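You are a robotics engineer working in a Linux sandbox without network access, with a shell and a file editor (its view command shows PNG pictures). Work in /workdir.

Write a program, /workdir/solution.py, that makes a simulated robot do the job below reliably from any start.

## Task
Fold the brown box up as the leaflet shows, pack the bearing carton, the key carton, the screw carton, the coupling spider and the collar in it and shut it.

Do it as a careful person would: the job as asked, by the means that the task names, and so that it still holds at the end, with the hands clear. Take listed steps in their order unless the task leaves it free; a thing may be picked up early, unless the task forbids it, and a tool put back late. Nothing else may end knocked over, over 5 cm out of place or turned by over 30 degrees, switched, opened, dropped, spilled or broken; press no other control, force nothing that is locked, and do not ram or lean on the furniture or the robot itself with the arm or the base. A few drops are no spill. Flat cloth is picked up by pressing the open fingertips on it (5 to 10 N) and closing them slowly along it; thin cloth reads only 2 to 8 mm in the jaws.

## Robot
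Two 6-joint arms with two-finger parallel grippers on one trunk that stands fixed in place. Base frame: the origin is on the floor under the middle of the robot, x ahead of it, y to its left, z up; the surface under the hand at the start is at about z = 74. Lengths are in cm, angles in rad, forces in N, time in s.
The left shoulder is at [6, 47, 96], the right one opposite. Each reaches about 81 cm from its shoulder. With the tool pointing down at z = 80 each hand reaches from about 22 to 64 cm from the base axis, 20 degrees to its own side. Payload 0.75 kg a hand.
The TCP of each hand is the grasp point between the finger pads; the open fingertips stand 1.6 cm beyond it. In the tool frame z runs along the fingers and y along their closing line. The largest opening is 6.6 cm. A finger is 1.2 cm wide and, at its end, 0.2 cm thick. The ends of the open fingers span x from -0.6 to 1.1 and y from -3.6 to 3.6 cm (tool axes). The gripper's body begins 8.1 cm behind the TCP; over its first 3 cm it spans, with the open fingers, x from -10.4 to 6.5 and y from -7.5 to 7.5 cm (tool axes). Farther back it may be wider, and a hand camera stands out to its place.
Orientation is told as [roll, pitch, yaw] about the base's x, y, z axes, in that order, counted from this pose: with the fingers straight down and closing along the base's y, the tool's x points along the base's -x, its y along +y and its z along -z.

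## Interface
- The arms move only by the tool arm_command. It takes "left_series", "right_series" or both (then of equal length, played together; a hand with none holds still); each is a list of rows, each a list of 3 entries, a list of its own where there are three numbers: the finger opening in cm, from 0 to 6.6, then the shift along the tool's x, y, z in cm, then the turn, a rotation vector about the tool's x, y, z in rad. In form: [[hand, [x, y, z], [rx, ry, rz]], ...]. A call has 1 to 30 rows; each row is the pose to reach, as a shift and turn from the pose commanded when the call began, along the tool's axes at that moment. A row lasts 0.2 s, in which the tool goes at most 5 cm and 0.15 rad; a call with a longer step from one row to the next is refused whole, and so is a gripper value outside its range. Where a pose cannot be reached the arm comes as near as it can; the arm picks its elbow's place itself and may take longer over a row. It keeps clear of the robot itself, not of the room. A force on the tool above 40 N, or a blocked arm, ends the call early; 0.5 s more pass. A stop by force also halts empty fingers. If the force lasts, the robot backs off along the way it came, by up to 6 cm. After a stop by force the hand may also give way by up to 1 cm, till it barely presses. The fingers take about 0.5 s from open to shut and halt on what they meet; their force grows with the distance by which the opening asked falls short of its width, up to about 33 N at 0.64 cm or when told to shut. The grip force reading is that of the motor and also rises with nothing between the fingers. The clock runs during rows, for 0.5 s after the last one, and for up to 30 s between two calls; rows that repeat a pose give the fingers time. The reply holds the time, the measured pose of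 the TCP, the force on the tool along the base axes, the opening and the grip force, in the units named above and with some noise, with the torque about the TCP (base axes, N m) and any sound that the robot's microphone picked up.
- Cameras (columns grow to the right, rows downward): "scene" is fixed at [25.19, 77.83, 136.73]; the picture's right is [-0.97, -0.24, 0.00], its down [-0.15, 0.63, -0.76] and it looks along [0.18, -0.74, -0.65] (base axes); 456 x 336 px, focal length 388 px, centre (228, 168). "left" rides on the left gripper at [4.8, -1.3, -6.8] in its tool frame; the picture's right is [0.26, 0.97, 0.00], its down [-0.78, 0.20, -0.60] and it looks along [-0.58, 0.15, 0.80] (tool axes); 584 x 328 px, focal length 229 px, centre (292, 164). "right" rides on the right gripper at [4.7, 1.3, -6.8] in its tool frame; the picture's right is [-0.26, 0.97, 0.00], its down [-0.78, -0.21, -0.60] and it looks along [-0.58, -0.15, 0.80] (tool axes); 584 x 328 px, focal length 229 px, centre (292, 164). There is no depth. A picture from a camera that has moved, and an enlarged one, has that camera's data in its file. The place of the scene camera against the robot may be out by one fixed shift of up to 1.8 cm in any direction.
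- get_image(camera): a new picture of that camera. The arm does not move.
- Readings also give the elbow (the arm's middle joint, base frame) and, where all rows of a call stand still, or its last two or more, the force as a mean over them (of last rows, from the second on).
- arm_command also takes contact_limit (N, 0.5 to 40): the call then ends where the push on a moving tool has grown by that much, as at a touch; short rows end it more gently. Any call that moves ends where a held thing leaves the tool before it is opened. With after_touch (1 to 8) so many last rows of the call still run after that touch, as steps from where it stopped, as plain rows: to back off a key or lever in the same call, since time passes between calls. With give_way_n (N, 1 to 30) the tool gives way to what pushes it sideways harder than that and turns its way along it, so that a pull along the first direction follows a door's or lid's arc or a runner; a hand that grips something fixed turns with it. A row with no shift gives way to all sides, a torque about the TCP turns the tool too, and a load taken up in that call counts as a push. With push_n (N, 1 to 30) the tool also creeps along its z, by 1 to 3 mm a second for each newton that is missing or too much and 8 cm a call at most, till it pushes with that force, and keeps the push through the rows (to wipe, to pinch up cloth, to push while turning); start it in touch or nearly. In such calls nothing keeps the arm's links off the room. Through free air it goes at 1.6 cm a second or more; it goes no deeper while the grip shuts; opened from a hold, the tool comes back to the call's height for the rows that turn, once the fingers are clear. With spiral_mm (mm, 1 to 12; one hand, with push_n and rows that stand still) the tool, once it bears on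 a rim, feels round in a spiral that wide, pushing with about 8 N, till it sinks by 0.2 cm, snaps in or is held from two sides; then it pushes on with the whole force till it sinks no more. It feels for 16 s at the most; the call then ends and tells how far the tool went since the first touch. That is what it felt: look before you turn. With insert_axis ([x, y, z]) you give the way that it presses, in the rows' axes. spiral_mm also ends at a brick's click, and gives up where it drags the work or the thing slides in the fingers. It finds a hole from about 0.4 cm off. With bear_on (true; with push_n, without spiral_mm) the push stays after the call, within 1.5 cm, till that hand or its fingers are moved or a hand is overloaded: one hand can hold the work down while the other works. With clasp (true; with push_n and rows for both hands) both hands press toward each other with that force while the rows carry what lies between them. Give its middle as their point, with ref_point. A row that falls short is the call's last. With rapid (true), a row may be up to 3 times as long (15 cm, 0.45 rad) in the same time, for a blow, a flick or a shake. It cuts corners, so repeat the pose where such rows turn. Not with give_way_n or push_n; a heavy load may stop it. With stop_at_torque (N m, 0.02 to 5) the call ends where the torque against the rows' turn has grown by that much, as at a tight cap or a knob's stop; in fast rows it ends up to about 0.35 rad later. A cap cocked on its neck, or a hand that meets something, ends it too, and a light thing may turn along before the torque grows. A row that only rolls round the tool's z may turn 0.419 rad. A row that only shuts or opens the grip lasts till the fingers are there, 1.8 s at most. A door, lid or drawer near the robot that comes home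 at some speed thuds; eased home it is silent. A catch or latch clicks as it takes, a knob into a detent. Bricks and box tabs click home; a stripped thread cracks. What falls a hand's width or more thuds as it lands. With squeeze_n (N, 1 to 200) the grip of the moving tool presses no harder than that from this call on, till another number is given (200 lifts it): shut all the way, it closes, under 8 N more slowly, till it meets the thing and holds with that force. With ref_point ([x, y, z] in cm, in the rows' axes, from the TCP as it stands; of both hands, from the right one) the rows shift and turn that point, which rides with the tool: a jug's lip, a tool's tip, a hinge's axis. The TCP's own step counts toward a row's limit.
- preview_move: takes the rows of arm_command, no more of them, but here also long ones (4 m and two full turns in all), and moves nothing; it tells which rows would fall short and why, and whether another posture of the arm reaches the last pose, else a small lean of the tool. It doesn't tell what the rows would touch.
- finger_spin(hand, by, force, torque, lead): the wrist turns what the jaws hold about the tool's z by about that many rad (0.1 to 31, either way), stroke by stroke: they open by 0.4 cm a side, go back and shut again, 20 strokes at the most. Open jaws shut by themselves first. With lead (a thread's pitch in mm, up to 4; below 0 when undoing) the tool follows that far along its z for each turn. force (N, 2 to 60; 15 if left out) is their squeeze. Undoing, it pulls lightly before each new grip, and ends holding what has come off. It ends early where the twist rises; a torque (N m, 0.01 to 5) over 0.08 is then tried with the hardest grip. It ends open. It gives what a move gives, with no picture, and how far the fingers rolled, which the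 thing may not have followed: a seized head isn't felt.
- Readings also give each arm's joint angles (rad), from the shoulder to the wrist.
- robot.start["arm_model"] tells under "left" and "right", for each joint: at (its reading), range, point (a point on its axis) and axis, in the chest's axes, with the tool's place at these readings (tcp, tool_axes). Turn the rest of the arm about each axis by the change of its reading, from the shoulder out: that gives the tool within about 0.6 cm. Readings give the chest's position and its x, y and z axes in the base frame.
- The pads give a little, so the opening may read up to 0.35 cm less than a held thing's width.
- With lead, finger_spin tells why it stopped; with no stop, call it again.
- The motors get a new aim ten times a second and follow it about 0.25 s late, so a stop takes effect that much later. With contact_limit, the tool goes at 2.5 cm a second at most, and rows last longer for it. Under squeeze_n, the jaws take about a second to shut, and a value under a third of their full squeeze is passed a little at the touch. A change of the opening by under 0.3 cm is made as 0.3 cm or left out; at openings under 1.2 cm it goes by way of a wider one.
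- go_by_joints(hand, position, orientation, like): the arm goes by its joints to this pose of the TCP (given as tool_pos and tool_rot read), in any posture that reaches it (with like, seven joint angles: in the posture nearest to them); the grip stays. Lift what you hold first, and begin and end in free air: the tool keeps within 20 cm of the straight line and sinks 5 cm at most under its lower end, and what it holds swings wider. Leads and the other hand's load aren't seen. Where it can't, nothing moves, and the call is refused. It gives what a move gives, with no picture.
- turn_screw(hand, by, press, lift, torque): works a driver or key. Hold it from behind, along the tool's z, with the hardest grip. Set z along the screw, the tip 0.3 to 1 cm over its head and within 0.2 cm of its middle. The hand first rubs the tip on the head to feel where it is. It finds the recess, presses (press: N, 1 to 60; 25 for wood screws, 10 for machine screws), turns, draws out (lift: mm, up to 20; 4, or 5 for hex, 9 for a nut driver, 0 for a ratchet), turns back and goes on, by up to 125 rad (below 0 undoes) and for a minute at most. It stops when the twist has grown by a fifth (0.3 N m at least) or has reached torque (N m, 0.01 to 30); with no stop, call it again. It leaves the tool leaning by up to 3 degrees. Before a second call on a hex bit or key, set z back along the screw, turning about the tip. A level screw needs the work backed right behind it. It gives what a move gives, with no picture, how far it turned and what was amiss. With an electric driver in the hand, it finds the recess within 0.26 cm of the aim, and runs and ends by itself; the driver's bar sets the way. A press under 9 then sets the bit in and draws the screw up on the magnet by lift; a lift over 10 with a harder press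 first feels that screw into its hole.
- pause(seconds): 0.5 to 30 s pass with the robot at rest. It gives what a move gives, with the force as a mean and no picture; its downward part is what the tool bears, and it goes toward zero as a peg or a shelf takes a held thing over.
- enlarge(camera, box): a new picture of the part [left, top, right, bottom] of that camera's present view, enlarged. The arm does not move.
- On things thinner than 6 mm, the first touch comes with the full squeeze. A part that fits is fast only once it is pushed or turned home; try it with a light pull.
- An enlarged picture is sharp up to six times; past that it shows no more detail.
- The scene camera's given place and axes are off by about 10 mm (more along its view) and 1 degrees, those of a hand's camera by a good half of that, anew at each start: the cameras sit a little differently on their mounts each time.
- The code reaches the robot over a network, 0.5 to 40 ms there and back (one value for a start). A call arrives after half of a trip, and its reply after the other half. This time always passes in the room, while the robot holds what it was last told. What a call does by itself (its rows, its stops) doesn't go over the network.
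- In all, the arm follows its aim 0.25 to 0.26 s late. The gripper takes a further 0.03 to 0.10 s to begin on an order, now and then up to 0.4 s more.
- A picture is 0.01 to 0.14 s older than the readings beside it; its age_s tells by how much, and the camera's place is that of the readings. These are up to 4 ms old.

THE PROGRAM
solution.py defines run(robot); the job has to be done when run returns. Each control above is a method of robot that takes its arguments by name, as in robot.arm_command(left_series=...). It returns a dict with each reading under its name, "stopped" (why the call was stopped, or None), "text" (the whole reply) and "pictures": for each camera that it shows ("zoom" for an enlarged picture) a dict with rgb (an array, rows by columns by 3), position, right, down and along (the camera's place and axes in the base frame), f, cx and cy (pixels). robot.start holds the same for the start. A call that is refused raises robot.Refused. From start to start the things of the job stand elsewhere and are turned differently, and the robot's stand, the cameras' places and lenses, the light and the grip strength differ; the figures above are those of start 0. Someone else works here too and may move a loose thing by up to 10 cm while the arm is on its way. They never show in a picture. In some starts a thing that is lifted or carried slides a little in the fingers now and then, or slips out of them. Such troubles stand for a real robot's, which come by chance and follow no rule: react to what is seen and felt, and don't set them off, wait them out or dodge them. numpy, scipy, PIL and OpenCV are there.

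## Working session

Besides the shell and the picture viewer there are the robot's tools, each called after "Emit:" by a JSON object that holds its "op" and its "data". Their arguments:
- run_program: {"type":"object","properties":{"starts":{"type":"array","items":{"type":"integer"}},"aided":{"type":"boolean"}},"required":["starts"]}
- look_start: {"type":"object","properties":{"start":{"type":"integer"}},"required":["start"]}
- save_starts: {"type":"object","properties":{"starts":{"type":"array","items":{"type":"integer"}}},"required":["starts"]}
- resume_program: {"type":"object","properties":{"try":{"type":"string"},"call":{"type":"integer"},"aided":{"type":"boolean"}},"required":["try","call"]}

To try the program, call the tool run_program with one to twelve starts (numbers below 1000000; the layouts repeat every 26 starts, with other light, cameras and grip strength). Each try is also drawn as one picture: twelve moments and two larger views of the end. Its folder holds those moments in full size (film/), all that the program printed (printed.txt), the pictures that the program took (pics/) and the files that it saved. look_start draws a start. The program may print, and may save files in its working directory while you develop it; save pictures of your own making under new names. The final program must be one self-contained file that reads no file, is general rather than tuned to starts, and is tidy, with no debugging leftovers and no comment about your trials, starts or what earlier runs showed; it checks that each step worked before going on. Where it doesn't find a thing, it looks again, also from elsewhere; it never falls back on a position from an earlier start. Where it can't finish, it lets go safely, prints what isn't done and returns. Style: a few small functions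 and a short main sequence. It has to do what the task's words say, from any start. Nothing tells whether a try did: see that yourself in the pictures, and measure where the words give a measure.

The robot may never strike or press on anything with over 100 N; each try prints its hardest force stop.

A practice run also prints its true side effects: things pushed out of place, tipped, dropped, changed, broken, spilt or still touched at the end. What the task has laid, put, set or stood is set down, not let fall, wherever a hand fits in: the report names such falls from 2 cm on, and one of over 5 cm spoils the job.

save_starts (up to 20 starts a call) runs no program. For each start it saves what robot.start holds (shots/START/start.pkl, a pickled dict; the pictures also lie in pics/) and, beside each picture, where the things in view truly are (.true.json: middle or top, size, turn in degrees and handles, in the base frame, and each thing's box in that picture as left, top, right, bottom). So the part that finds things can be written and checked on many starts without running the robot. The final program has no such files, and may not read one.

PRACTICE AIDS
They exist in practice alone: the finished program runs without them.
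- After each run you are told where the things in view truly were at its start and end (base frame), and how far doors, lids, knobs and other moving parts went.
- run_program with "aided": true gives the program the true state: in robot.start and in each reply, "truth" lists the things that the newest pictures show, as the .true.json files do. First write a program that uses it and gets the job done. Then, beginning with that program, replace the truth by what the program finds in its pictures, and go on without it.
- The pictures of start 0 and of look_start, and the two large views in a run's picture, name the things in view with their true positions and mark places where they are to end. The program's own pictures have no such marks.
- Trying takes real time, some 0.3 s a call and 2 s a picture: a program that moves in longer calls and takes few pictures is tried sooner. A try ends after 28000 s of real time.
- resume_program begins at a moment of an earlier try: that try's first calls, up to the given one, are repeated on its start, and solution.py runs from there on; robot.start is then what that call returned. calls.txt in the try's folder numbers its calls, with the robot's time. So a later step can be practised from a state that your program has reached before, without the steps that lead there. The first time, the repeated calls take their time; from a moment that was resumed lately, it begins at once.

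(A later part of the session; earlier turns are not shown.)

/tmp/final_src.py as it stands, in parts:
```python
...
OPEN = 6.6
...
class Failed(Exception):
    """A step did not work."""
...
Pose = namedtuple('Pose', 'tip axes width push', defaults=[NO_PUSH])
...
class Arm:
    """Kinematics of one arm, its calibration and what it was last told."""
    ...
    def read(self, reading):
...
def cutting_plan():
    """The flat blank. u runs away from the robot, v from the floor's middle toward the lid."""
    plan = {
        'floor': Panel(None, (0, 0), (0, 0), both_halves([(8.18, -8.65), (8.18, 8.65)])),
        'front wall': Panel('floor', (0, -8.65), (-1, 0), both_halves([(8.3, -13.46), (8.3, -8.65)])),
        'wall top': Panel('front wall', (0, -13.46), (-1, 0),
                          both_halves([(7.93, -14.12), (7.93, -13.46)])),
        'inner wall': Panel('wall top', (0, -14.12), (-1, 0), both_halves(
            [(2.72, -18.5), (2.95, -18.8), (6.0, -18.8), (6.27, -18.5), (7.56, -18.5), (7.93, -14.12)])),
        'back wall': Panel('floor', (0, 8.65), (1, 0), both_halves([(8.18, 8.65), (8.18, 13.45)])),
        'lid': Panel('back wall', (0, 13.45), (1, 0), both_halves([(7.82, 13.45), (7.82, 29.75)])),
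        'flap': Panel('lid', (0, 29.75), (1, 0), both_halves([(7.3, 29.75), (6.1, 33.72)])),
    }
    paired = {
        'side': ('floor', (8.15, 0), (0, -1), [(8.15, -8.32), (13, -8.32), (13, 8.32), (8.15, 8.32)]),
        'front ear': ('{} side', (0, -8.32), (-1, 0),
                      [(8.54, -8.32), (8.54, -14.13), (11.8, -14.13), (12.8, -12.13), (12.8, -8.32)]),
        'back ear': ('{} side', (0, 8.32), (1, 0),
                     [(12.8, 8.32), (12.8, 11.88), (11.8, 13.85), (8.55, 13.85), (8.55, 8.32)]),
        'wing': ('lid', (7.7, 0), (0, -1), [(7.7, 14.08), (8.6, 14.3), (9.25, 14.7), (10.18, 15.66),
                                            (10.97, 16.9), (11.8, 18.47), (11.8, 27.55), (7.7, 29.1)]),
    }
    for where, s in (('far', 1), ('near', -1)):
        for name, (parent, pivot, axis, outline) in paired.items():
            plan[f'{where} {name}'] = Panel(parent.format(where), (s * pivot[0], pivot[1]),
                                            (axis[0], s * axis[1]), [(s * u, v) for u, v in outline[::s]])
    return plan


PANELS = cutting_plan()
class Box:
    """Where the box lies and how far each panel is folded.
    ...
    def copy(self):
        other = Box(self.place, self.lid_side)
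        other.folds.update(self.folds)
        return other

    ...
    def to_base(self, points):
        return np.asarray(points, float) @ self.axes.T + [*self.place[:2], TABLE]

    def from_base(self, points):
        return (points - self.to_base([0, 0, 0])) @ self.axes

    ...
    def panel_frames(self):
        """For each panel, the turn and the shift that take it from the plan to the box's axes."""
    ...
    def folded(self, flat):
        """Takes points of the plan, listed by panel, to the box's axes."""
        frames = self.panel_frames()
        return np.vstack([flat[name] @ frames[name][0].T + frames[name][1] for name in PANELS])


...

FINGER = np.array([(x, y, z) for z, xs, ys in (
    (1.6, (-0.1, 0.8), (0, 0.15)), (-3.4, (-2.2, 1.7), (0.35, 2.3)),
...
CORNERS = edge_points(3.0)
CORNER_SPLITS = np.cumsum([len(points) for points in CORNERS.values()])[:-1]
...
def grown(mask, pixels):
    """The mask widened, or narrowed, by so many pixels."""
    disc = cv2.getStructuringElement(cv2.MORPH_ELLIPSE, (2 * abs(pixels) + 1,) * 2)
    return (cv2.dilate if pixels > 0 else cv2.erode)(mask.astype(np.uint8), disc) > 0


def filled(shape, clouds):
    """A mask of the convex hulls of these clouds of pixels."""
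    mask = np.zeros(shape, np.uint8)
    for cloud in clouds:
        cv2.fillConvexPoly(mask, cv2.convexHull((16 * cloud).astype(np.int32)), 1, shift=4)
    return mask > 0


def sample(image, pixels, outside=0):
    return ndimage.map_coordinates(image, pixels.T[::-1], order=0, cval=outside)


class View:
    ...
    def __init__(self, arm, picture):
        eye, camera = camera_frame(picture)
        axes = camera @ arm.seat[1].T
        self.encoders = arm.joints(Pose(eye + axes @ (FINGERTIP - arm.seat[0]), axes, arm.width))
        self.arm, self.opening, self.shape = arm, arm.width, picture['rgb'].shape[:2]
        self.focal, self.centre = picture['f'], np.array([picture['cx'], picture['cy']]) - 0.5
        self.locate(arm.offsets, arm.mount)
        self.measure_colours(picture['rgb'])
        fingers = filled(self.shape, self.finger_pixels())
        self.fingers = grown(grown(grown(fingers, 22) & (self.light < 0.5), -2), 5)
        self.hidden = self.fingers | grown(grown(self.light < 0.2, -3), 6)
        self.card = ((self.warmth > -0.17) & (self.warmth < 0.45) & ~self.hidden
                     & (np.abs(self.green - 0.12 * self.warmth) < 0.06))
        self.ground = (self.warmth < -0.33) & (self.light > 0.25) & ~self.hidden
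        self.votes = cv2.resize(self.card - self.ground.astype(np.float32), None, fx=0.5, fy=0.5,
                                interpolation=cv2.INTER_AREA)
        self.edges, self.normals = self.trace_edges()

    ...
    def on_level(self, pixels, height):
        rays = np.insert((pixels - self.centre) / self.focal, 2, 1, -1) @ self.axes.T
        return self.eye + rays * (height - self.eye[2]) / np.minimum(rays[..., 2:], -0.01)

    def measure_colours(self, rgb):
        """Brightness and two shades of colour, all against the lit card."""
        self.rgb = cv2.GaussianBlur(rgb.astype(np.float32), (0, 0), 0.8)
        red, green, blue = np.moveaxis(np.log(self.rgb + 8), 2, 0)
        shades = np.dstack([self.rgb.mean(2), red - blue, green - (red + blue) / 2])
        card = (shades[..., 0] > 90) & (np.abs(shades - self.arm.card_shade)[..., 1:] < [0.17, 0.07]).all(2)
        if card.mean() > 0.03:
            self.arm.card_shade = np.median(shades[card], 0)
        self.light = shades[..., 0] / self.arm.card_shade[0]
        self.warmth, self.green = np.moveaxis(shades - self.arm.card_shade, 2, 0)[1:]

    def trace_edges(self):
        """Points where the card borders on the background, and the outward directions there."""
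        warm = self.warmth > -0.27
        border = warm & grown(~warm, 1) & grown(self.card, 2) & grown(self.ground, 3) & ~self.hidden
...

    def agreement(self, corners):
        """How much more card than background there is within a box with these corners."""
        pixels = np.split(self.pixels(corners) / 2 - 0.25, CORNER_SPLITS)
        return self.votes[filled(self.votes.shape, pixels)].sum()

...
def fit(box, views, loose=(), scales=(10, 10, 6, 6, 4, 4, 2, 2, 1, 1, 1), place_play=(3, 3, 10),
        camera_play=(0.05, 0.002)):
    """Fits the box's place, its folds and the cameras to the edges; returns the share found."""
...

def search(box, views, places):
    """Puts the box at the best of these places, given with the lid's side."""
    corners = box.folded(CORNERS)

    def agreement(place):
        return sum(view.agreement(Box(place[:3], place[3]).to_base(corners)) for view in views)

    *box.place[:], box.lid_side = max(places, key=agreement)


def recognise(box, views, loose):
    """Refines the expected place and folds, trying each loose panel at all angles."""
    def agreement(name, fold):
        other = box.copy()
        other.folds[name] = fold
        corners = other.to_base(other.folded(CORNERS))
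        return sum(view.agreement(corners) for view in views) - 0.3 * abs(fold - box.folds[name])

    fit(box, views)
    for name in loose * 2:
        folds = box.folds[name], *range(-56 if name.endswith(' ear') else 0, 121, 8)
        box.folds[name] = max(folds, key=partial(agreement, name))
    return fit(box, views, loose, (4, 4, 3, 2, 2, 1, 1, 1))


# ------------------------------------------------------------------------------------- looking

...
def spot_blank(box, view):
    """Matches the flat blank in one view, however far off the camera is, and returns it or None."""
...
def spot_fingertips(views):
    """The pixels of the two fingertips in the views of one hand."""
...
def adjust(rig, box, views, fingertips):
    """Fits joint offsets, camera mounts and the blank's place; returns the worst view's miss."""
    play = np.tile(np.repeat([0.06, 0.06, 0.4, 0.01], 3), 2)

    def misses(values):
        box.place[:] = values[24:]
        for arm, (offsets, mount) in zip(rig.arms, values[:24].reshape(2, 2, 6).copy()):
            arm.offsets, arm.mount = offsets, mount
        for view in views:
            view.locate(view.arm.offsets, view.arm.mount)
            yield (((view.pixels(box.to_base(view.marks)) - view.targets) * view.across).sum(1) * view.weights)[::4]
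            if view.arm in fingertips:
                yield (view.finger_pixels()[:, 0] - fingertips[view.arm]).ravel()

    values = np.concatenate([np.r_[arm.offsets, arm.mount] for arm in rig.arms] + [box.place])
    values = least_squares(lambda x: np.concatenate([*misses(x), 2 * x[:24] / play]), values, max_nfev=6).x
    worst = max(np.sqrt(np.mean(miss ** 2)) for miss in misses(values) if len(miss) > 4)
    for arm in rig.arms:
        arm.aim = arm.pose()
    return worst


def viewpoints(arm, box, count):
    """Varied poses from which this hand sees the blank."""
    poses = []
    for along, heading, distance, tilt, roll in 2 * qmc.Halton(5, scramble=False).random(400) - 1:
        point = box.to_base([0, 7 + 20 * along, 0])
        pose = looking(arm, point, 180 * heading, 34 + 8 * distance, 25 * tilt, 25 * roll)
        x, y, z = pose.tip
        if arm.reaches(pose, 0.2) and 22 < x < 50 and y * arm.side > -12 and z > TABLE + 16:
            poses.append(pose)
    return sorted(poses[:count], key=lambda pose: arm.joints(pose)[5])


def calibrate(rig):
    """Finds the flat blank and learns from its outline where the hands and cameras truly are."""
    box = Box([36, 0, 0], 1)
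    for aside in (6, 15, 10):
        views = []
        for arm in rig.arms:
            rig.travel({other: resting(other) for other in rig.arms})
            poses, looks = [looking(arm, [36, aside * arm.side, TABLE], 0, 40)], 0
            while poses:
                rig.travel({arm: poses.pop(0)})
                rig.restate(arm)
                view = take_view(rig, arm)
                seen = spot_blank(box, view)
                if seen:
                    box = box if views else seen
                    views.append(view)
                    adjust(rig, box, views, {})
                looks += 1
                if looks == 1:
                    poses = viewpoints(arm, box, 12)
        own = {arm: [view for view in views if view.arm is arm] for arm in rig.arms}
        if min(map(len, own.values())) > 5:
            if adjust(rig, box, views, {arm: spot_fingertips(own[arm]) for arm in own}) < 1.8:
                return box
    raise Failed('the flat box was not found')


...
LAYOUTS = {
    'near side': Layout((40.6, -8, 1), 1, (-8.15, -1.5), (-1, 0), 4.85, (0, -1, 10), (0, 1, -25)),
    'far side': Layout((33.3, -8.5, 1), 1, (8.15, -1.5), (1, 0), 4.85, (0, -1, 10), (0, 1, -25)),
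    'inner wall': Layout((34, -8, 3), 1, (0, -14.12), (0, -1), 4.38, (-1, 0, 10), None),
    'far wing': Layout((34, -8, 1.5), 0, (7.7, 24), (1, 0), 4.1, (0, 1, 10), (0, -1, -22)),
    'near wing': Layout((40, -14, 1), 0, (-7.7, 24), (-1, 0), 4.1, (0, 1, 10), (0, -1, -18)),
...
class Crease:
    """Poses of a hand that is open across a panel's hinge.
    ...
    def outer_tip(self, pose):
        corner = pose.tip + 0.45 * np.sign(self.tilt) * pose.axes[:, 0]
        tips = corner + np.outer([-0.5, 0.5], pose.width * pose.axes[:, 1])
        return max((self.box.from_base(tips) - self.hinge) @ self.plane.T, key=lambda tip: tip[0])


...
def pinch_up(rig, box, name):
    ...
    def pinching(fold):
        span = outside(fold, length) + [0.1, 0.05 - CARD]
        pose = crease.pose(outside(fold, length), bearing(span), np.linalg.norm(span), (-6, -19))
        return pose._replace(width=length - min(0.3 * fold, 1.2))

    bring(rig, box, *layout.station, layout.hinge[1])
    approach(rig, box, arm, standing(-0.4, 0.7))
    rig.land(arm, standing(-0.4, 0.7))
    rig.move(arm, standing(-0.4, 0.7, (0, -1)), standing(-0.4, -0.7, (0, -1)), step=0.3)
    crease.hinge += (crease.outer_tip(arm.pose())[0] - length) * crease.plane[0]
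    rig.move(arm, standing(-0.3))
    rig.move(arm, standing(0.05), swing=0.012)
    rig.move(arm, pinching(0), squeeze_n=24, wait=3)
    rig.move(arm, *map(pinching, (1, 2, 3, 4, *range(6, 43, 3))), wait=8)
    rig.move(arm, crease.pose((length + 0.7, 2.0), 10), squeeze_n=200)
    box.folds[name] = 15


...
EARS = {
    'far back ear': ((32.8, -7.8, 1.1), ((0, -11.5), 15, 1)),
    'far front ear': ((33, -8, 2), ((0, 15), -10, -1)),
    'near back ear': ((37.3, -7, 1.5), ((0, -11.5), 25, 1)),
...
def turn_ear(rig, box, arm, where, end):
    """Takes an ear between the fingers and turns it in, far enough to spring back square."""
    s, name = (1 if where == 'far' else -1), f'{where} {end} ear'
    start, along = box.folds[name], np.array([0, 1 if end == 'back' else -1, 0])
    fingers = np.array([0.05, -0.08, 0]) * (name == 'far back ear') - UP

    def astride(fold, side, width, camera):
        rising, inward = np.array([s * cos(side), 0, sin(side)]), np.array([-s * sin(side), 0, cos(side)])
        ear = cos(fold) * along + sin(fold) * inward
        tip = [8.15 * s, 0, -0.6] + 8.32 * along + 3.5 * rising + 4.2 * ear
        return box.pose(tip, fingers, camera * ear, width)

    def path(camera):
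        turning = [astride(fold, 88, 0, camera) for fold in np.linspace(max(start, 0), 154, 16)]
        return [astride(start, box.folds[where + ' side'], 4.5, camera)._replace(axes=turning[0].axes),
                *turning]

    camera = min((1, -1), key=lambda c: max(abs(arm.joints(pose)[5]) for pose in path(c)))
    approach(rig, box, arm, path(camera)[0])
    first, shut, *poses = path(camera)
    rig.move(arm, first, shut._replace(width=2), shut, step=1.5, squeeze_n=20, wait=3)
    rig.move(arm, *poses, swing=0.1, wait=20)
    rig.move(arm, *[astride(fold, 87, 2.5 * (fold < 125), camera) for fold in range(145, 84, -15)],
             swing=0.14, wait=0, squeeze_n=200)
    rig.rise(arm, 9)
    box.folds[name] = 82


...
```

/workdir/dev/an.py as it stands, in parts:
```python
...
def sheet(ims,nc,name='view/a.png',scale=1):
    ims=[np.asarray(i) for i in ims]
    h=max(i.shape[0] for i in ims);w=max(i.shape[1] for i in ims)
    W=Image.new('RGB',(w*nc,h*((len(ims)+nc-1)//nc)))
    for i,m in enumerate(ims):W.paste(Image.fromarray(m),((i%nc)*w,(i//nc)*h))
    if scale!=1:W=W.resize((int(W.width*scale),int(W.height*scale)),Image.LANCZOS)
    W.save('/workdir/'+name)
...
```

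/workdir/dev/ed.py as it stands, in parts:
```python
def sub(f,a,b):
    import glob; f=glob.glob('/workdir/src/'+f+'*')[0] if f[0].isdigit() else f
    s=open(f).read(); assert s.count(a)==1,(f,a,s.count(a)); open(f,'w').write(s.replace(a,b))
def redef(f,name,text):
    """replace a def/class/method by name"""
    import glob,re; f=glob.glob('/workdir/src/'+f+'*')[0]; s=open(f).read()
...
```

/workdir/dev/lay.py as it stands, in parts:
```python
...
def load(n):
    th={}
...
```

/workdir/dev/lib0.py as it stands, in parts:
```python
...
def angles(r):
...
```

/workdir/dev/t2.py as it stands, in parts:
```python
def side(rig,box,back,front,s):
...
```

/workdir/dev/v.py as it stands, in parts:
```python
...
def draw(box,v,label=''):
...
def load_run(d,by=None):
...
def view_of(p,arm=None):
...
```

View /workdir/view/a.png

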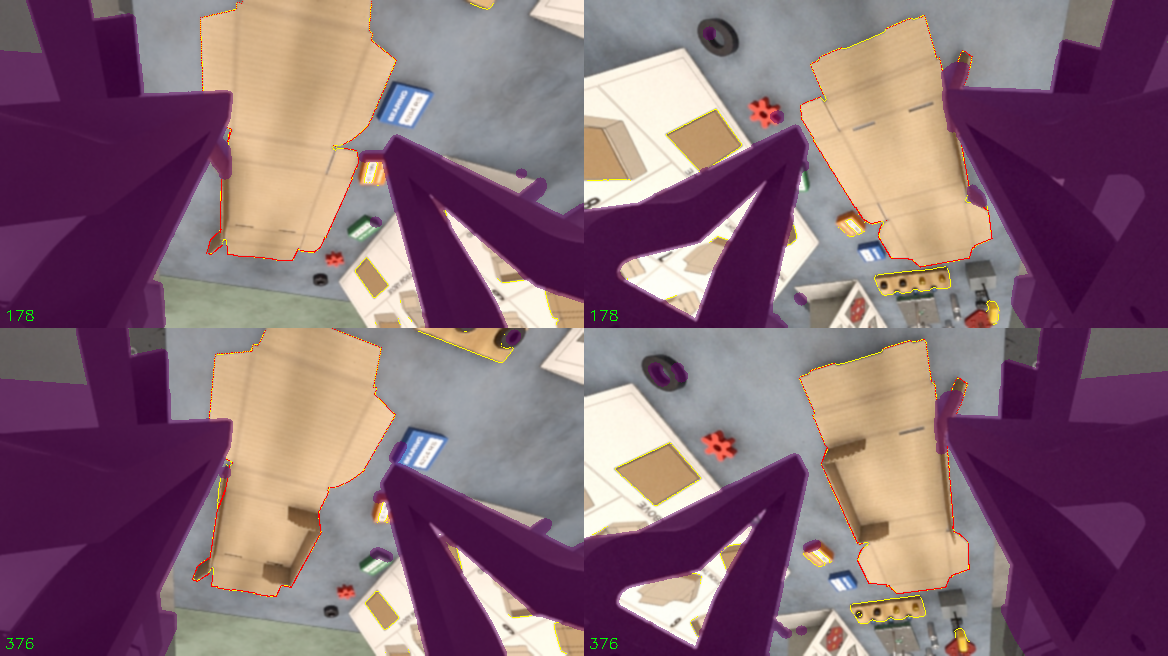

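```bash
cd /workdir && grep -h "turn_ear" runs/077_start4/full.txt | cut -c1-110; grep -h "pinch_up" runs/077_start24/full.txt | sed -n 19,30p | cut -c1-130; cat > /tmp/p.py <<'EOF'
import sys; sys.path.insert(0,'/workdir/dev')
from v import *
ims=[]
for d in sorted(glob.glob('/workdir/runs/07[47]_*')):
    P=load_run(d); ps=[p for p in P if 'look' in p['by'] and p['box'][2]['near front ear']>50 and p['box'][2]['front wall']<10][:2]
    ims+=[np.array(Image.open(p['file']).convert('RGB'))[:,150:440] for p in ps]
sheet(ims,4)
EOF
python /tmp/p.py
```

```text
302 turn_ear l e[-0.0 0.1 -0.4] F[4 -5 -1] w0.21 g20 fbe=1 fs=92 @32.8 -7.4 -0.2
303 turn_ear l e[-0.5 -0.0 -0.5] F[-4 5 -1] w0.23 g19 fbe=153 @32.6 -7.3 0.8
304 turn_ear l e[-0.5 -0.1 -0.6] F[-4 4 0] w0.23 g18 
305 turn_ear l e[-0.1 0.1 -0.5] F[5 -8 -2] w2.48 g0 fbe=89
325 turn_ear r e[-0.0 -0.2 0.0] F[5 2 0] w0.21 g21 ffe=1 @32.6 -7.6 1.0
326 turn_ear r e[-0.2 0.4 0.1] F[-3 -2 0] w0.21 g21 ffe=153
327 turn_ear r e[-0.2 0.4 0.1] F[-2 -1 -0] w0.21 g20 
328 turn_ear r e[-0.1 0.0 -0.2] F[4 5 -3] w2.51 g0 ffe=89
366 turn_ear l e[0.9 0.3 1.2] F[-0 9 16] w0.00 g10 nbe=3
367 turn_ear l e[-0.0 0.1 -0.1] F[-5 10 2] w0.00 g10 nbe=-3
368 turn_ear l e[-0.0 0.1 -0.1] F[-2 6 1] w0.00 g10 
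369 turn_ear l e[-0.0 0.0 -0.5] F[5 -8 -2] w2.46 g0 
390 turn_ear r e[0.1 0.1 0.1] F[-2 -2 2] w0.21 g20 nfe=-1
391 turn_ear r e[0.2 0.2 0.2] F[-1 -1 2] w0.21 g20 nfe=153 ns=88
392 turn_ear r e[0.2 0.2 0.1] F[1 -1 1] w0.21 g20 
393 turn_ear r e[-0.1 0.1 0.0] F[3 4 -2] w2.48 g0 nfe=88
543 pinch_up l e[0.4 0.2 0.0] F[6 -2 -2] w4.99 g1 
544 pinch_up l e[0.0 0.3 -0.0] F[4 -0 20] w4.98 g0 
545 pinch_up l e[-0.0 0.2 -0.1] F[7 -3 19] w4.99 g1 
546 pinch_up l e[-0.2 0.3 -0.0] F[-4 5 27] w4.16 g2 
547 pinch_up l e[-0.1 0.2 -0.4] F[6 0 23] w2.63 g0 @34.4 -8.4 0.7
548 pinch_up l e[-0.1 -0.2 -0.0] F[-4 4 2] w6.58 g0 @33.6 -8.7 3.1
577 pinch_up l e[0.6 0.3 0.0] F[7 -2 -1] w5.02 g1 
578 pinch_up l e[0.0 0.3 -0.0] F[-2 3 23] w4.94 g0 
579 pinch_up l e[-0.0 0.3 -0.1] F[6 -2 18] w5.00 g0 
580 pinch_up l e[-0.2 0.3 -0.0] F[-4 6 28] w4.18 g2 fwg=3
581 pinch_up l e[0.1 0.2 0.0] F[0 5 30] w3.54 g17 fwg=43
582 pinch_up l e[0.0 -0.1 0.1] F[-5 3 0] w6.56 g0 fwg=19 @33.6 -8.7 3.1
```

View /workdir/view/a.png

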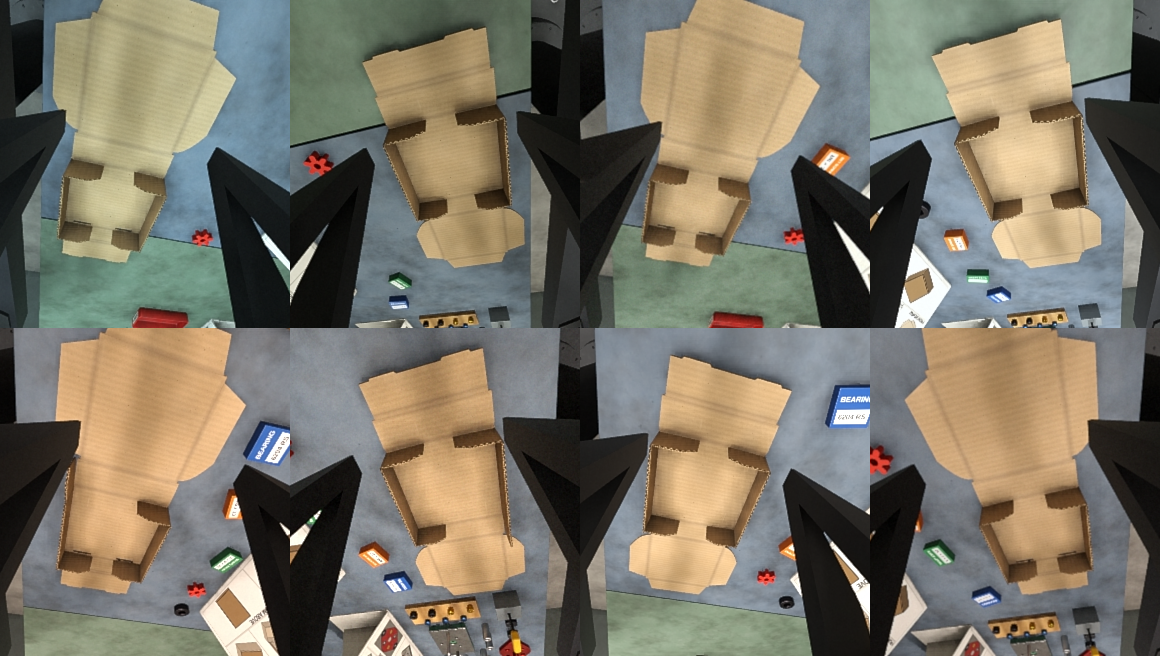

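```bash
cd /workdir && cat dev/pk.py; cat > dev/pk.py <<'EOF'
import sys; sys.path.insert(0,'/workdir/dev')
from v import *
for d in sorted(glob.glob(f'/workdir/runs/{sys.argv[1]}*')):
    L=[l for l in pickle.load(open(d+'/log.pkl','rb')) if l[1]=='pinch_up']; G=[]; T={int(l.split()[0]):l for l in open(d+'/full.txt')}
    for l in L:
        if G and l[0]-G[-1][-1][0]<4: G[-1].append(l)
        else: G.append([l])
    print(d[-11:])
    for g in G:
        h=int(T[g[0][0]].split()[2]=='r'); b=Box(g[0][4],g[0][5]); t=b.from_base(g[0][2][h][0])
        name=min(LAYOUTS,key=lambda k:np.linalg.norm(np.array(LAYOUTS[k].hinge)+2*np.array(LAYOUTS[k].outward)-t[:2])); lay=LAYOUTS[name]; c=Crease(b,lay,lay.lifting)
        o=[c.outer_tip(Pose(*l[2][h])) for l in g]
        print(f'{g[0][0]} {name:10s}',' | '.join(f"{p[0]-o[0][0]:.2f} {p[1]-o[1][1]:.2f} w{l[2][h][2]-lay.length:.2f} {l[3].get(name,0):.1f} F{T[l[0]].split('F[')[1].split(']')[0].split()[2]}" for p,l in list(zip(o,g))[1:-1]))
EOF
python dev/pk.py 077
```

```text
exec(open('/workdir/dev/v.py').read())
for d in sorted(glob.glob('/workdir/runs/'+sys.argv[1]+'*')):
    L=[l for l in pickle.load(open(d+'/log.pkl','rb')) if l[1]=='pinch_up']; full={int(l.split()[0]):l.split(None,2)[2].strip() for l in open(d+'/full.txt')}
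    G=[]
    for l in L:
        if not G or l[0]-G[-1][-1][0]>3: G.append([])
        G[-1].append(l)
    for g in G:
        i=int(full[g[0][0]][0]=='r'); P=[Pose(*l[2][i]) for l in g]; s=np.sign(P[1].axes[2,1])*-1
        ho=[(p.tip+.45*p.axes[:,0]+s*p.width/2*p.axes[:,1])[2]-74 for p in P]; hi=[(p.tip+.45*p.axes[:,0]-s*p.width/2*p.axes[:,1])[2]-74 for p in P]
        k=max(j for j,p in enumerate(P) if abs(p.width-P[1].width)<.2 and j<len(P)-2)+2
        print(d[-7:],g[0][0],' '.join('%d/%d'%(100*a,100*b) for a,b in zip(ho[1:k],hi[1:k])),'|',*[' '.join(full[l[0]].split()[4:10])[:34]+';' for l in g[k-1:k+1]])
077_start24
212 near side  0.00 0.00 w0.91 0.3 F17 | -0.03 0.01 w0.93 0.3 F25 | -0.53 0.01 w0.05 0.1 F20 | -1.63 2.95 w-0.27 39.5 F24
289 far side   0.01 0.00 w0.83 0.3 F29 | 0.01 0.03 w0.92 0.3 F20 | -0.12 0.01 w0.17 0.3 F29 | -1.26 3.31 w-0.42 40.4 F24
330 inner wall 0.00 0.00 w0.92 -0.0 F22 | -0.02 -0.03 w0.92 -0.0 F23 | -0.07 -0.02 w0.19 0.1 F16 | -1.19 2.98 w-0.20 39.7 F28
543 far wing   -0.00 0.00 w0.88 0.4 F20 | -0.01 -0.01 w0.89 0.4 F19 | -0.25 -0.01 w0.06 1.0 F27 | -1.67 1.98 w-1.47 0.2 F23
577 far wing   -0.01 0.00 w0.84 1.7 F23 | -0.02 0.01 w0.90 1.8 F18 | -0.24 -0.03 w0.08 2.7 F28 | -1.12 2.64 w-0.56 43.4 F30
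636 near wing  0.02 0.00 w0.86 0.5 F14 | 0.03 -0.03 w0.90 0.5 F23 | -0.14 -0.02 w0.08 0.5 F15 | -1.06 2.55 w-0.40 40.5 F25
677 flap       -0.03 0.00 w0.93 0.2 F22 | -0.23 0.02 w0.91 0.2 F21 | -0.29 0.02 w0.12 0.3 F16 | -1.25 2.57 w-0.35 40.6 F26
/077_start4
110 near side  -0.33 0.00 w0.83 0.1 F23 | -0.34 -0.00 w0.83 0.1 F22 | -0.57 0.02 w0.05 0.4 F18 | -2.15 2.42 w-1.40 0.1 F20
144 near side  -0.29 0.00 w0.83 -0.0 F21 | -0.32 0.01 w0.83 -0.0 F23 | -0.41 -0.01 w0.00 0.3 F18 | -1.59 3.07 w-0.36 40.2 F25
221 far side   -0.01 0.00 w0.78 0.2 F26 | -0.01 -0.01 w0.83 0.2 F22 | -0.07 -0.05 w0.14 0.1 F28 | -1.20 3.11 w-0.32 40.2 F22
262 inner wall -0.02 0.00 w0.91 -0.0 F23 | -0.02 0.00 w0.93 -0.0 F19 | -0.13 0.01 w0.06 0.2 F14 | -1.25 3.03 w-0.31 39.4 F28
473 far wing   0.01 0.00 w0.87 0.4 F19 | 0.00 -0.01 w0.87 0.4 F19 | -0.18 -0.05 w-0.01 0.3 F27 | -1.66 2.02 w-1.22 6.5 F24
507 far wing   0.02 0.00 w0.80 6.5 F22 | -0.00 -0.01 w0.87 6.5 F19 | -0.10 0.01 w0.04 7.4 F27 | -1.14 2.59 w-0.49 48.6 F26
584 near wing  -0.02 0.00 w0.89 0.4 F25 | -0.22 0.01 w0.87 0.4 F24 | -0.28 0.01 w0.11 0.4 F17 | -1.18 2.59 w-0.40 40.8 F25
643 flap       0.02 0.00 w0.93 0.5 F24 | -0.25 -0.04 w0.93 0.5 F22 | -0.35 -0.01 w0.01 0.8 F15 | -1.29 2.49 w-0.31 40.3 F26
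077_start46
129 near side  -1.10 0.00 w0.77 -0.0 F9 | -1.11 -0.01 w0.81 -0.0 F17 | -1.06 -0.02 w0.03 0.3 F17 | -2.17 2.96 w-0.26 39.2 F24
206 far side   0.00 0.00 w0.77 0.2 F29 | -0.01 -0.01 w0.89 0.2 F21 | -0.04 -0.01 w0.18 0.2 F28 | -1.31 3.13 w-0.45 41.0 F25
265 inner wall -0.02 0.00 w0.91 -0.0 F23 | -0.01 -0.01 w0.95 -0.0 F22 | -0.07 0.02 w0.21 -0.1 F15 | -1.19 2.98 w-0.13 39.3 F27
494 far wing   -0.01 0.00 w0.90 0.5 F19 | -0.21 -0.00 w0.90 0.5 F20 | -0.29 -0.04 w0.15 0.4 F27 | -1.58 1.76 w-1.33 4.9 F3 | -2.11 1.86 w-1.55 5.4 F24
512 far wing   -0.03 0.00 w0.90 5.6 F19 | -0.06 0.02 w0.90 6.0 F18 | -0.09 -0.00 w0.23 5.7 F28 | -1.08 2.62 w-0.47 47.0 F26
589 near wing  0.04 0.00 w0.86 0.9 F14 | 0.03 -0.03 w0.93 0.9 F24 | -0.21 -0.01 w0.12 0.9 F17 | -1.17 2.58 w-0.40 41.3 F27
630 flap       -0.13 0.00 w0.84 0.5 F18 | -0.14 0.00 w0.88 0.5 F22 | -0.21 -0.01 w0.10 0.5 F17 | -1.14 2.58 w-0.27 40.8 F27
```

```bash
cd /workdir && cat > /tmp/e.py <<'EOF'
import sys; sys.path.insert(0,'/workdir/dev')
from ed import *
sub('40',"width=length - min(0.3 * fold, 1.2))","width=length + np.interp(fold, [2, 9.5], [0.3, -1.2]))")
sub('40',"*map(pinching, (1, 2, 3, 4, *range(6, 43, 3)))","*map(pinching, (1, 2, 3.5, 5, 6.5, 8, 9.5, *range(12, 43, 3)))")
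sub('30','''        self.votes = cv2.resize(self.card - self.ground.astype(np.float32), None, fx=0.5, fy=0.5,
                                interpolation=cv2.INTER_AREA)
''','''        self.votes = halved(1.0 * self.card - self.ground)
        self.shade = halved(self.card * np.clip((0.72 - self.light) / 0.15, -1, 1))
''')
sub('30','''def sample(image''','''def halved(image):
    return cv2.resize(np.float32(image), None, fx=0.5, fy=0.5, interpolation=cv2.INTER_AREA)


def sample(image''')
redef('30','search','''
def search(box, views, places):
    """Puts the box at the best of these places, given with the lid's side."""
    corners = box.folded(CORNERS)

    def score(place):
        return sum(view.agreement(Box(place[:3], place[3]).to_base(corners)) for view in views)

    *box.place[:], box.lid_side = max(places, key=score)
''')
redef('30','recognise','''
def recognise(box, views, loose):
    """Refines the expected place and folds, trying each loose panel at all angles."""
    def score(name, fold):
        other = box.copy()
        other.folds[name] = fold
        corners, frames = other.to_base(other.folded(CORNERS)), other.panel_frames()
        upright = [i for i, panel in enumerate(PANELS) if panel.endswith(' ear') and abs(frames[panel][0][2, 2]) < 0.4]
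        return sum(view.agreement(corners, upright) for view in views) - 0.3 * abs(fold - box.folds[name])

    fit(box, views)
    for name in loose * 2:
        folds = box.folds[name], *range(-56 if name.endswith(' ear') else 0, 121, 8)
        box.folds[name] = max(folds, key=partial(score, name))
    return fit(box, views, loose, (4, 4, 3, 2, 2, 1, 1, 1))
''')
sub('30',"if panel.endswith(' ear') and abs(","if abs(")
redef('30','agreement','''
    def agreement(self, corners, upright=()):
        """How well a box with these corners covers card, and its upright panels shaded card."""
        pixels = np.split(self.pixels(corners) / 2 - 0.25, CORNER_SPLITS)
        return (self.votes[filled(self.votes.shape, pixels)].sum()
                + self.shade[filled(self.shade.shape, [pixels[i] for i in upright])].sum())
''')
sub('50',"start, along = box.folds[name], np.array","start = box.folds[name] if box.folds[name] > 20 else -20\n    along = np.array")
sub('50',"box.folds[where + ' side'], 4.5, camera)","box.folds[where + ' side'], OPEN, camera)")
sub('50',"""squeeze_n=20, wait=3)
""","""squeeze_n=20, wait=3)
    if not 0.08 < arm.width < 0.5:
        raise Failed('the ear is not between the fingers')
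""")
EOF
python /tmp/e.py; cat > dev/relook.py <<'EOF'
import sys; sys.path.insert(0,'/workdir/dev')
from v import *
for d in sorted(glob.glob(f'/workdir/runs/{sys.argv[1]}*')):
    P=load_run(d,'look'); O={int(l.split()[0]):l.split() for l in open(d+'/out.txt') if ' LOOK ' in l}; print(d[-11:],end=': ')
    SH={'front wall':'fw','inner wall':'iw','flap':'flap','far side':'fs','near side':'ns','far front ear':'ffe','near front ear':'nfe','far back ear':'fbe','near back ear':'nbe','far wing':'fwg','near wing':'nwg','back wall':'bw','lid':'lid'}
    for n,l in O.items():
        loose=tuple(k for k in PANELS if SH.get(k) in l); ps=[p for p in P if n-1<=p['n']<=n]
        if not loose: continue
        b=Box(ps[0]['box'][0],ps[0]['box'][1]); b.folds.update(ps[0]['box'][2]); recognise(b,[view_of(p) for p in ps],loose)
        print(*[f"{SH[k]} {b.folds[k]:.0f}/{l[l.index(SH[k])+1].split('/')[1]}" for k in loose],end='; ')
    print()
EOF
python dev/relook.py 07[47]_
cat > /tmp/p.py <<'EOF'
import sys; sys.path.insert(0,'/workdir/dev')
from v import *
d='/workdir/runs/077_start24'
P=load_run(d,'calibrate'); print(len(P))
class R: pass
rig=R(); rig.arms=[]
for h in('left','right'):
    a=Arm.__new__(Arm); a.__dict__.update(next(p for p in P if p['hand']==h)['arm']); a.offsets=a.offsets*0; a.mount=a.mount*0; rig.arms.append(a)
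box=Box([36,0,0],1)
for rnd in (P[:26],P[26:]):
  views=[]
  for p in rnd:
    v=view_of(p,rig.arms[p['hand']=='right']); s=spot_blank(box,v); print(p['hand'][0],v.found,v.expected,bool(s),end=' | ')
    if s: box=box if views else s; views.append(v); adjust(rig,box,views,{})
  own={a:[v for v in views if v.arm is a] for a in rig.arms}
  print('\n',adjust(rig,box,views,{a:spot_fingertips(own[a]) for a in own}),box.place,P[0]['true'][0],[ (np.degrees(a.offsets),a.mount) for a in rig.arms])
EOF
python /tmp/p.py
```

```text
074_start12: ns 18/17?; ns 91/91? nfe -31/-30 nbe -30/-30?; fs 16/16?; fs 95/95? ffe -44/-43 fbe -42/-43?; iw 16/17; fbe 82/88? nbe 80/89?; ffe 92/88 nfe 90/89; fw 48/49 iw 14/70; 
074_start17: ns 1/1?; ns 19/16?; ns 93/93? nfe -38/-37 nbe -37/-37?; fs 2/0?; fs 18/15?; fs 95/95? ffe -43/-42 fbe -41/-42?; iw 15/17; fbe 81/88? nbe 79/89?; ffe 89/89 nfe -40/-37; ffe 92/89 nfe -38/-37; ffe 93/89 nfe -38/-37; ffe 94/89 nfe -37/-37; 
074_start20: ns 18/16?; ns 91/91? nfe -30/-29 nbe -28/-29?; fs 8/8?; fs 20/22?; fs 95/95? ffe -45/-43 fbe -42/-43?; iw 17/17; fbe 84/88? nbe -28/-29?; fbe 86/88? nbe -28/-29?; fbe 87/88? nbe -28/-29?; fbe 86/88? nbe -27/-29?; 
077_start24: ns 19/16?; ns 90/89? nfe -22/-21 nbe -21/-21?; fs 14/15?; fs 94/94? ffe -43/-41 fbe -40/-41?; iw 15/16; fbe 84/90?; ffe 97/87; nbe 88/89?; nfe 90/89; fw 91/89; fwg -1/2; fwg 17/19; fwg 98/98; nwg 17/17; nwg 124/92; flap 16/17; flap 65/65; 
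/077_start4: ns 1/0?; ns 18/16?; ns 91/91? nfe -31/-30 nbe -29/-30?; fs 17/17?; fs 95/94? ffe -42/-41 fbe -41/-41?; iw 16/16; fbe 86/89?; ffe 95/89; nbe -4/-3?; nfe 89/88; fw 91/89; fwg 5/6?; fwg 20/22?; fwg 99/98; nwg 18/17; nwg 93/94; flap 16/17; flap 65/63; 
077_start46: ns 16/16?; ns 92/92? nfe -32/-32 nbe -31/-32?; fs 13/14?; fs 95/95? ffe -44/-43 fbe -42/-43?; iw 16/16; fbe 78/88?; ffe 94/88; nbe 82/89?; nfe 91/88; fw 91/89; fwg 4/6; fwg 19/21; fwg 129/100; nwg 16/18?; nwg 93/93; flap 16/17; flap 65/65; 
52
l 575 706 True | l 409 435 True | l 330 342 True | l 423 474 True | l 427 446 True | l 120 416 False | l 448 455 True | l 472 535 True | l 352 356 True | l 350 356 True | l 489 502 True | l 451 509 True | l 347 421 True | r 262 268 True | r 421 511 True | r 185 486 False | r 394 454 True | r 388 499 False | r 334 422 False | r 385 446 True | r 413 442 True | r 289 355 True | r 401 409 True | r 209 216 True | r 402 407 True | r 265 293 True | 
 2.1889064015633295 [34.59 16.96 30.01] [35.1  17.   29.39] [(array([ 1.32,  0.44, -0.69, -2.33,  2.8 , -0.55]), array([ 1.02, -0.58, -0.85,  0.01,  0.01, -0.  ])), (array([ 0.68,  0.17,  0.24, -0.43, -0.74,  0.76]), array([-0.28,  0.15,  0.06, -0.01, -0.  , -0.  ]))]
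l 538 580 True | l 422 435 True | l 326 343 True | l 418 471 True | l 427 461 True | l 118 419 False | l 461 469 True | l 476 546 True | l 355 358 True | l 341 351 True | l 481 500 True | l 463 504 True | l 339 418 True | r 72 144 False | r 321 401 True | r 206 522 False | r 391 472 True | r 341 425 True | r 434 471 True | r 201 551 False | r 167 399 False | r 379 419 True | r 219 225 True | r 301 303 True | r 264 286 True | r 138 340 False | 
 0.6725848144091655 [34.76 17.14 30.37] [35.1  17.   29.39] [(array([ 1.68,  0.52, -0.79, -2.33,  2.88, -0.13]), array([ 1.02, -0.62, -0.85,  0.01,  0.01, -0.01])), (array([ 0.64,  0.8 , -0.78, -0.55, -0.32,  1.  ]), array([-0.28,  0.09,  0.11, -0.01, -0.  , -0.01]))]
```

```bash
cd /workdir && cat > /tmp/e.py <<'EOF'
import sys; sys.path.insert(0,'/workdir/dev')
from ed import *
redef('30','recognise','''
def recognise(box, views, loose):
    """Refines the expected place and folds, trying each loose panel at all angles."""
    def score(name, fold):
        other = box.copy()
        other.folds[name] = fold
        corners = other.to_base(other.folded(CORNERS))
        upright = (name, PANELS[name].parent) if name.endswith(' ear') else ()
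        return sum(view.agreement(corners, upright) for view in views) - 0.3 * abs(fold - box.folds[name])

    fit(box, views)
    for name in loose * 2:
        folds = box.folds[name], *range(-56 if name.endswith(' ear') else 0, 121, 8)
        box.folds[name] = max(folds, key=partial(score, name))
    return fit(box, views, loose, (4, 4, 3, 2, 2, 1, 1, 1))
''')
redef('30','agreement','''
    def agreement(self, corners, upright=()):
        """How well a box with these corners covers card, and its upright panels shaded card."""
        pixels = dict(zip(PANELS, np.split(self.pixels(corners) / 2 - 0.25, CORNER_SPLITS)))
        return (self.votes[filled(self.votes.shape, pixels.values())].sum()
                + self.shade[filled(self.shade.shape, map(pixels.get, upright))].sum())
''')
EOF
python /tmp/e.py; python - <<'EOF'
s=open('/tmp/p.py').read().replace("for rnd in (P[:26],P[26:]):","ims=[]\nfor rnd in (P[:26],):").replace("    if s: box","    if v.found<.83*v.expected:\n        b=box.copy(); v2=view_of(p,v.arm); fit(b,[v2],(),(20,20,12,12,8,8,5,3,2,1,1,1),camera_play=(1.5,.06)); ims.append(draw(s or b,v if s else v2,f'{p[\"hand\"]} {v.found} {v.expected}'))\n    if s: box")
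open('/tmp/p.py','w').write(s+"sheet(ims[1:7],2)\n")
EOF
python /tmp/p.py >/dev/null
```

```text
(no output)
```

View /workdir/view/a.png

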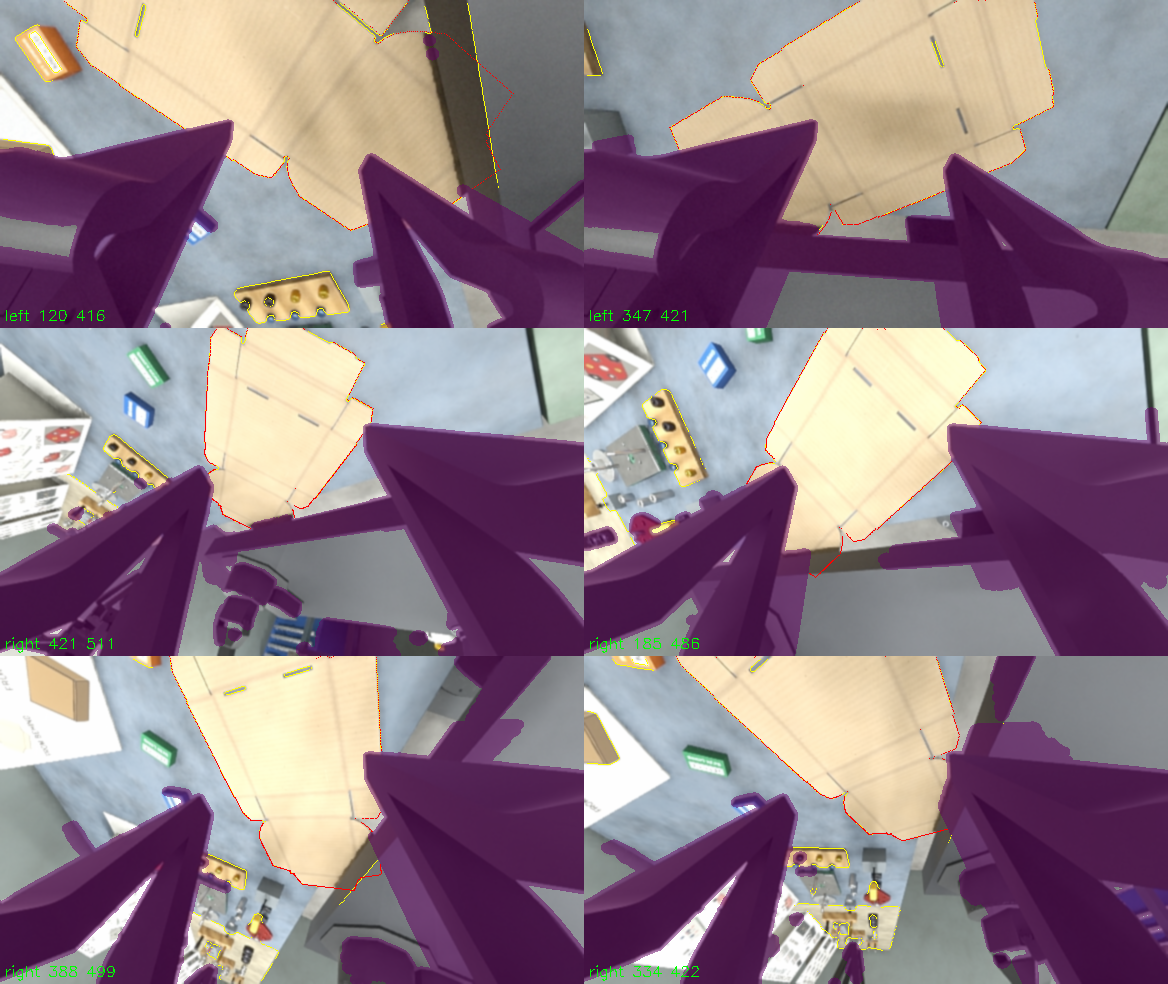

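```bash
cd /workdir && cat > /tmp/e.py <<'EOF'
import sys; sys.path.insert(0,'/workdir/dev')
from ed import *
redef('30','measure_colours','''
    def measure_colours(self, rgb):
        """Brightness and two shades of colour, all against the lit card."""
        self.rgb = cv2.GaussianBlur(rgb.astype(np.float32), (0, 0), 0.8)
        red, green, blue = np.moveaxis(np.log(self.rgb + 8), 2, 0)
        shades = np.dstack([self.rgb.mean(2), red - blue, green - (red + blue) / 2])
        glaring = self.rgb[..., 0] > 248
        card = (shades[..., 0] > 90) & (np.abs(shades - self.arm.card_shade)[..., 1:] < [0.17, 0.07]).all(2)
        if (card & ~glaring).mean() > 0.03:
            self.arm.card_shade = np.median(shades[card & ~glaring], 0)
        shades[glaring & (shades[..., 0] > 205) & (red - blue > 0.1), 1:] = self.arm.card_shade[1:]
        self.light = shades[..., 0] / self.arm.card_shade[0]
        self.warmth, self.green = np.moveaxis(shades - self.arm.card_shade, 2, 0)[1:]
''')
sub('30','''        self.hidden = self.fingers | grown(grown(self.light < 0.2, -3), 6)
''','''        self.grid = np.indices(self.shape).transpose(1, 2, 0)[..., ::-1]
        behind_stand = self.on_level(self.grid, STAND_TOP)[..., 0] < STAND_FRONT
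        self.hidden = self.fingers | behind_stand | grown(grown(self.light < 0.2, -3), 6)
''')
sub('30',"FINGER = np.array","STAND_FRONT, STAND_TOP = 19.0, 83.3\nFINGER = np.array")
sub('32','''returns the worst view's miss."""''','''returns the views that agree."""''')
sub('32',"""    worst = max(np.sqrt(np.mean(miss ** 2)) for miss in misses(values) if len(miss) > 4)
""","""    errors = [np.sqrt(np.mean(miss ** 2)) for miss in misses(values) if len(miss) > 4]
""")
sub('32',"    return worst\n","    return [view for view, error in zip(views, errors) if error < max(1.5, max(errors) / 2)]\n")
sub('32',"""        own = {arm: [view for view in views if view.arm is arm] for arm in rig.arms}
        if min(map(len, own.values())) > 5:
            if adjust(rig, box, views, {arm: spot_fingertips(own[arm]) for arm in own}) < 1.8:
                return box
""","""        if settle(rig, box, views):
            return box
""")
sub('32',"def viewpoints(","""def settle(rig, box, views):
    \"\"\"Adjusts everything, leaving out views that disagree, and tells whether enough remained.\"\"\"
    own = {arm: [view for view in views if view.arm is arm] for arm in rig.arms}
    if min(map(len, own.values())) < 7:
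        return False
    agreeing = adjust(rig, box, views, {arm: spot_fingertips(own[arm]) for arm in own})
    return agreeing == views or settle(rig, box, agreeing)


def viewpoints(""")
EOF
python /tmp/e.py; cat > dev/recal.py <<'EOF'
import sys; sys.path.insert(0,'/workdir/dev')
from v import *
for d in sorted(glob.glob(f'/workdir/runs/{sys.argv[1]}*')):
  P=load_run(d,'calibrate')
  class R: pass
  rig=R(); rig.arms=[]
  for h in('left','right'):
    a=Arm.__new__(Arm); a.__dict__.update(next(p for p in P if p['hand']==h)['arm']); a.offsets=a.offsets*0; a.mount=a.mount*0; rig.arms.append(a)
  box=Box([36,0,0],1)
  for rnd in (P[:26],P[26:])[:len(P)//26]:
    views=[]; print(d[-11:],end=' ')
    for p in rnd:
      v=view_of(p,rig.arms[p['hand']=='right']); s=spot_blank(box,v); print('%d'%(100*v.found/max(v.expected,1)) if s else 'x',end=' ')
      if s: box=box if views else s; views.append(v); adjust(rig,box,views,{})
    print('\n   ',settle(rig,box,views),box.place-P[0]['true'][0],*[np.degrees(a.offsets).round(1) for a in rig.arms],*[a.mount[:3] for a in rig.arms])
EOF
(python dev/recal.py 077 > /tmp/o1 & python dev/recal.py 074; wait; cat /tmp/o1)
```

```text
074_start12 98 94 99 98 93 98 98 99 97 97 98 98 99 91 97 98 98 97 98 97 95 98 97 x 96 98 
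    True [-0.52  0.11 -0.13] [-0.1  0.2 -0.2  0.   1.9  4.7] [-0.9 -0.1 -0.3  3.5  1.6 -2. ] [ 0.52 -0.14 -0.18] [ 0.69 -0.35 -0.3 ]
074_start17 97 98 98 97 98 98 97 100 99 90 97 99 99 97 98 97 97 97 98 96 99 97 98 97 96 98 
    True [-0.42 -0.05 -0.56] [-2.5  0.9 -0.7  5.5 -0.4  3.2] [ 0.  -0.  -0.2 -1.2  2.7  1.5] [-0.01 -0.28 -0.48] [-0.28  0.27 -0.02]
074_start20 x x x x x 99 96 99 97 98 94 96 99 99 99 99 99 99 99 95 97 99 97 97 97 98 
    True [-0.47  0.04 -0.36] [ 0.5  0.1  0.1 -2.2  0.3  2.8] [-1.6 -0.1  0.3  3.4  1.2  0.7] [-0.39 -0.29  0.17] [ 0.24 -0.24 -1.82]
077_start24 88 94 96 89 95 95 98 98 98 98 97 88 82 98 85 96 90 98 92 99 97 97 98 96 98 96 
    True [-0.43  0.06  0.77] [ 1.5  0.5 -0.7 -2.3  2.8 -0.1] [ 0.5  0.3 -0.1 -0.3 -0.5  0.2] [ 1.01 -0.61 -0.86] [-0.36  0.18  0.19]
077_start24 98 97 95 88 93 92 98 97 99 97 96 91 81 x 88 x 82 97 99 85 88 98 97 99 92 x 
    True [-0.37  0.12  0.92] [ 1.6  0.5 -0.8 -2.3  2.9 -0.3] [ 0.6  0.6 -0.5 -0.5 -0.5  0.5] [ 0.98 -0.62 -0.86] [-0.29  0.14  0.13]
/077_start4 94 99 99 98 97 98 99 97 98 99 99 96 98 98 98 99 99 98 98 97 98 99 98 97 97 97 
    True [ 0.04 -0.18 -0.33] [ 0.3  0.2 -0.6 -1.8 -0.1 -1.1] [-0.3  0.1  0.   0.4  0.   1.2] [-0.72 -0.79  0.19] [-0.3   0.14 -0.94]
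077_start46 98 98 98 97 97 99 96 97 98 98 99 99 97 99 99 98 95 99 99 99 96 97 99 97 98 96 
    True [-0.42 -0.09 -0.33] [ 0.5 -0.1  0.5 -2.1  0.1  3.4] [-1.6 -0.1  0.2  3.4  1.2  1.3] [ 0.49  0.03 -0.94] [-0.62  0.02  0.49]
```

```bash
cd /workdir && cat > /tmp/p.py <<'EOF'
import sys; sys.path.insert(0,'/workdir/dev')
from v import *
d='/workdir/runs/074_start20'
P=load_run(d,'calibrate')
a=Arm.__new__(Arm); a.__dict__.update(P[0]['arm']); ims=[]
for p in P[:6]:
    v=view_of(p,a); print(a.card_shade,p['arm']['card_shade']); b=Box(p['true'][0],p['true'][1]); print(fit(b,[v],(),(20,20,12,12,8,8,5,3,2,1,1,1),camera_play=(1.5,.06))); 
    if len(ims)<4: ims+=[draw(b,v),np.uint8(np.dstack([v.card,v.ground,v.hidden])*255)]
sheet(ims,2)
EOF
python /tmp/p.py
```

```text
[161.1    0.32   0.06] [165.     0.47   0.06]
0.9616368286445013
[161.1    0.32   0.06] [161.1    0.32   0.06]
0.57
[155.87   0.31   0.06] [161.1    0.32   0.06]
0.9738562091503268
[171.2    0.3    0.06] [155.87   0.31   0.06]
0.88
[164.42   0.31   0.06] [171.2    0.3    0.06]
0.9870967741935484
[165.42   0.3    0.06] [164.5    0.31   0.06]
0.9906759906759907
```

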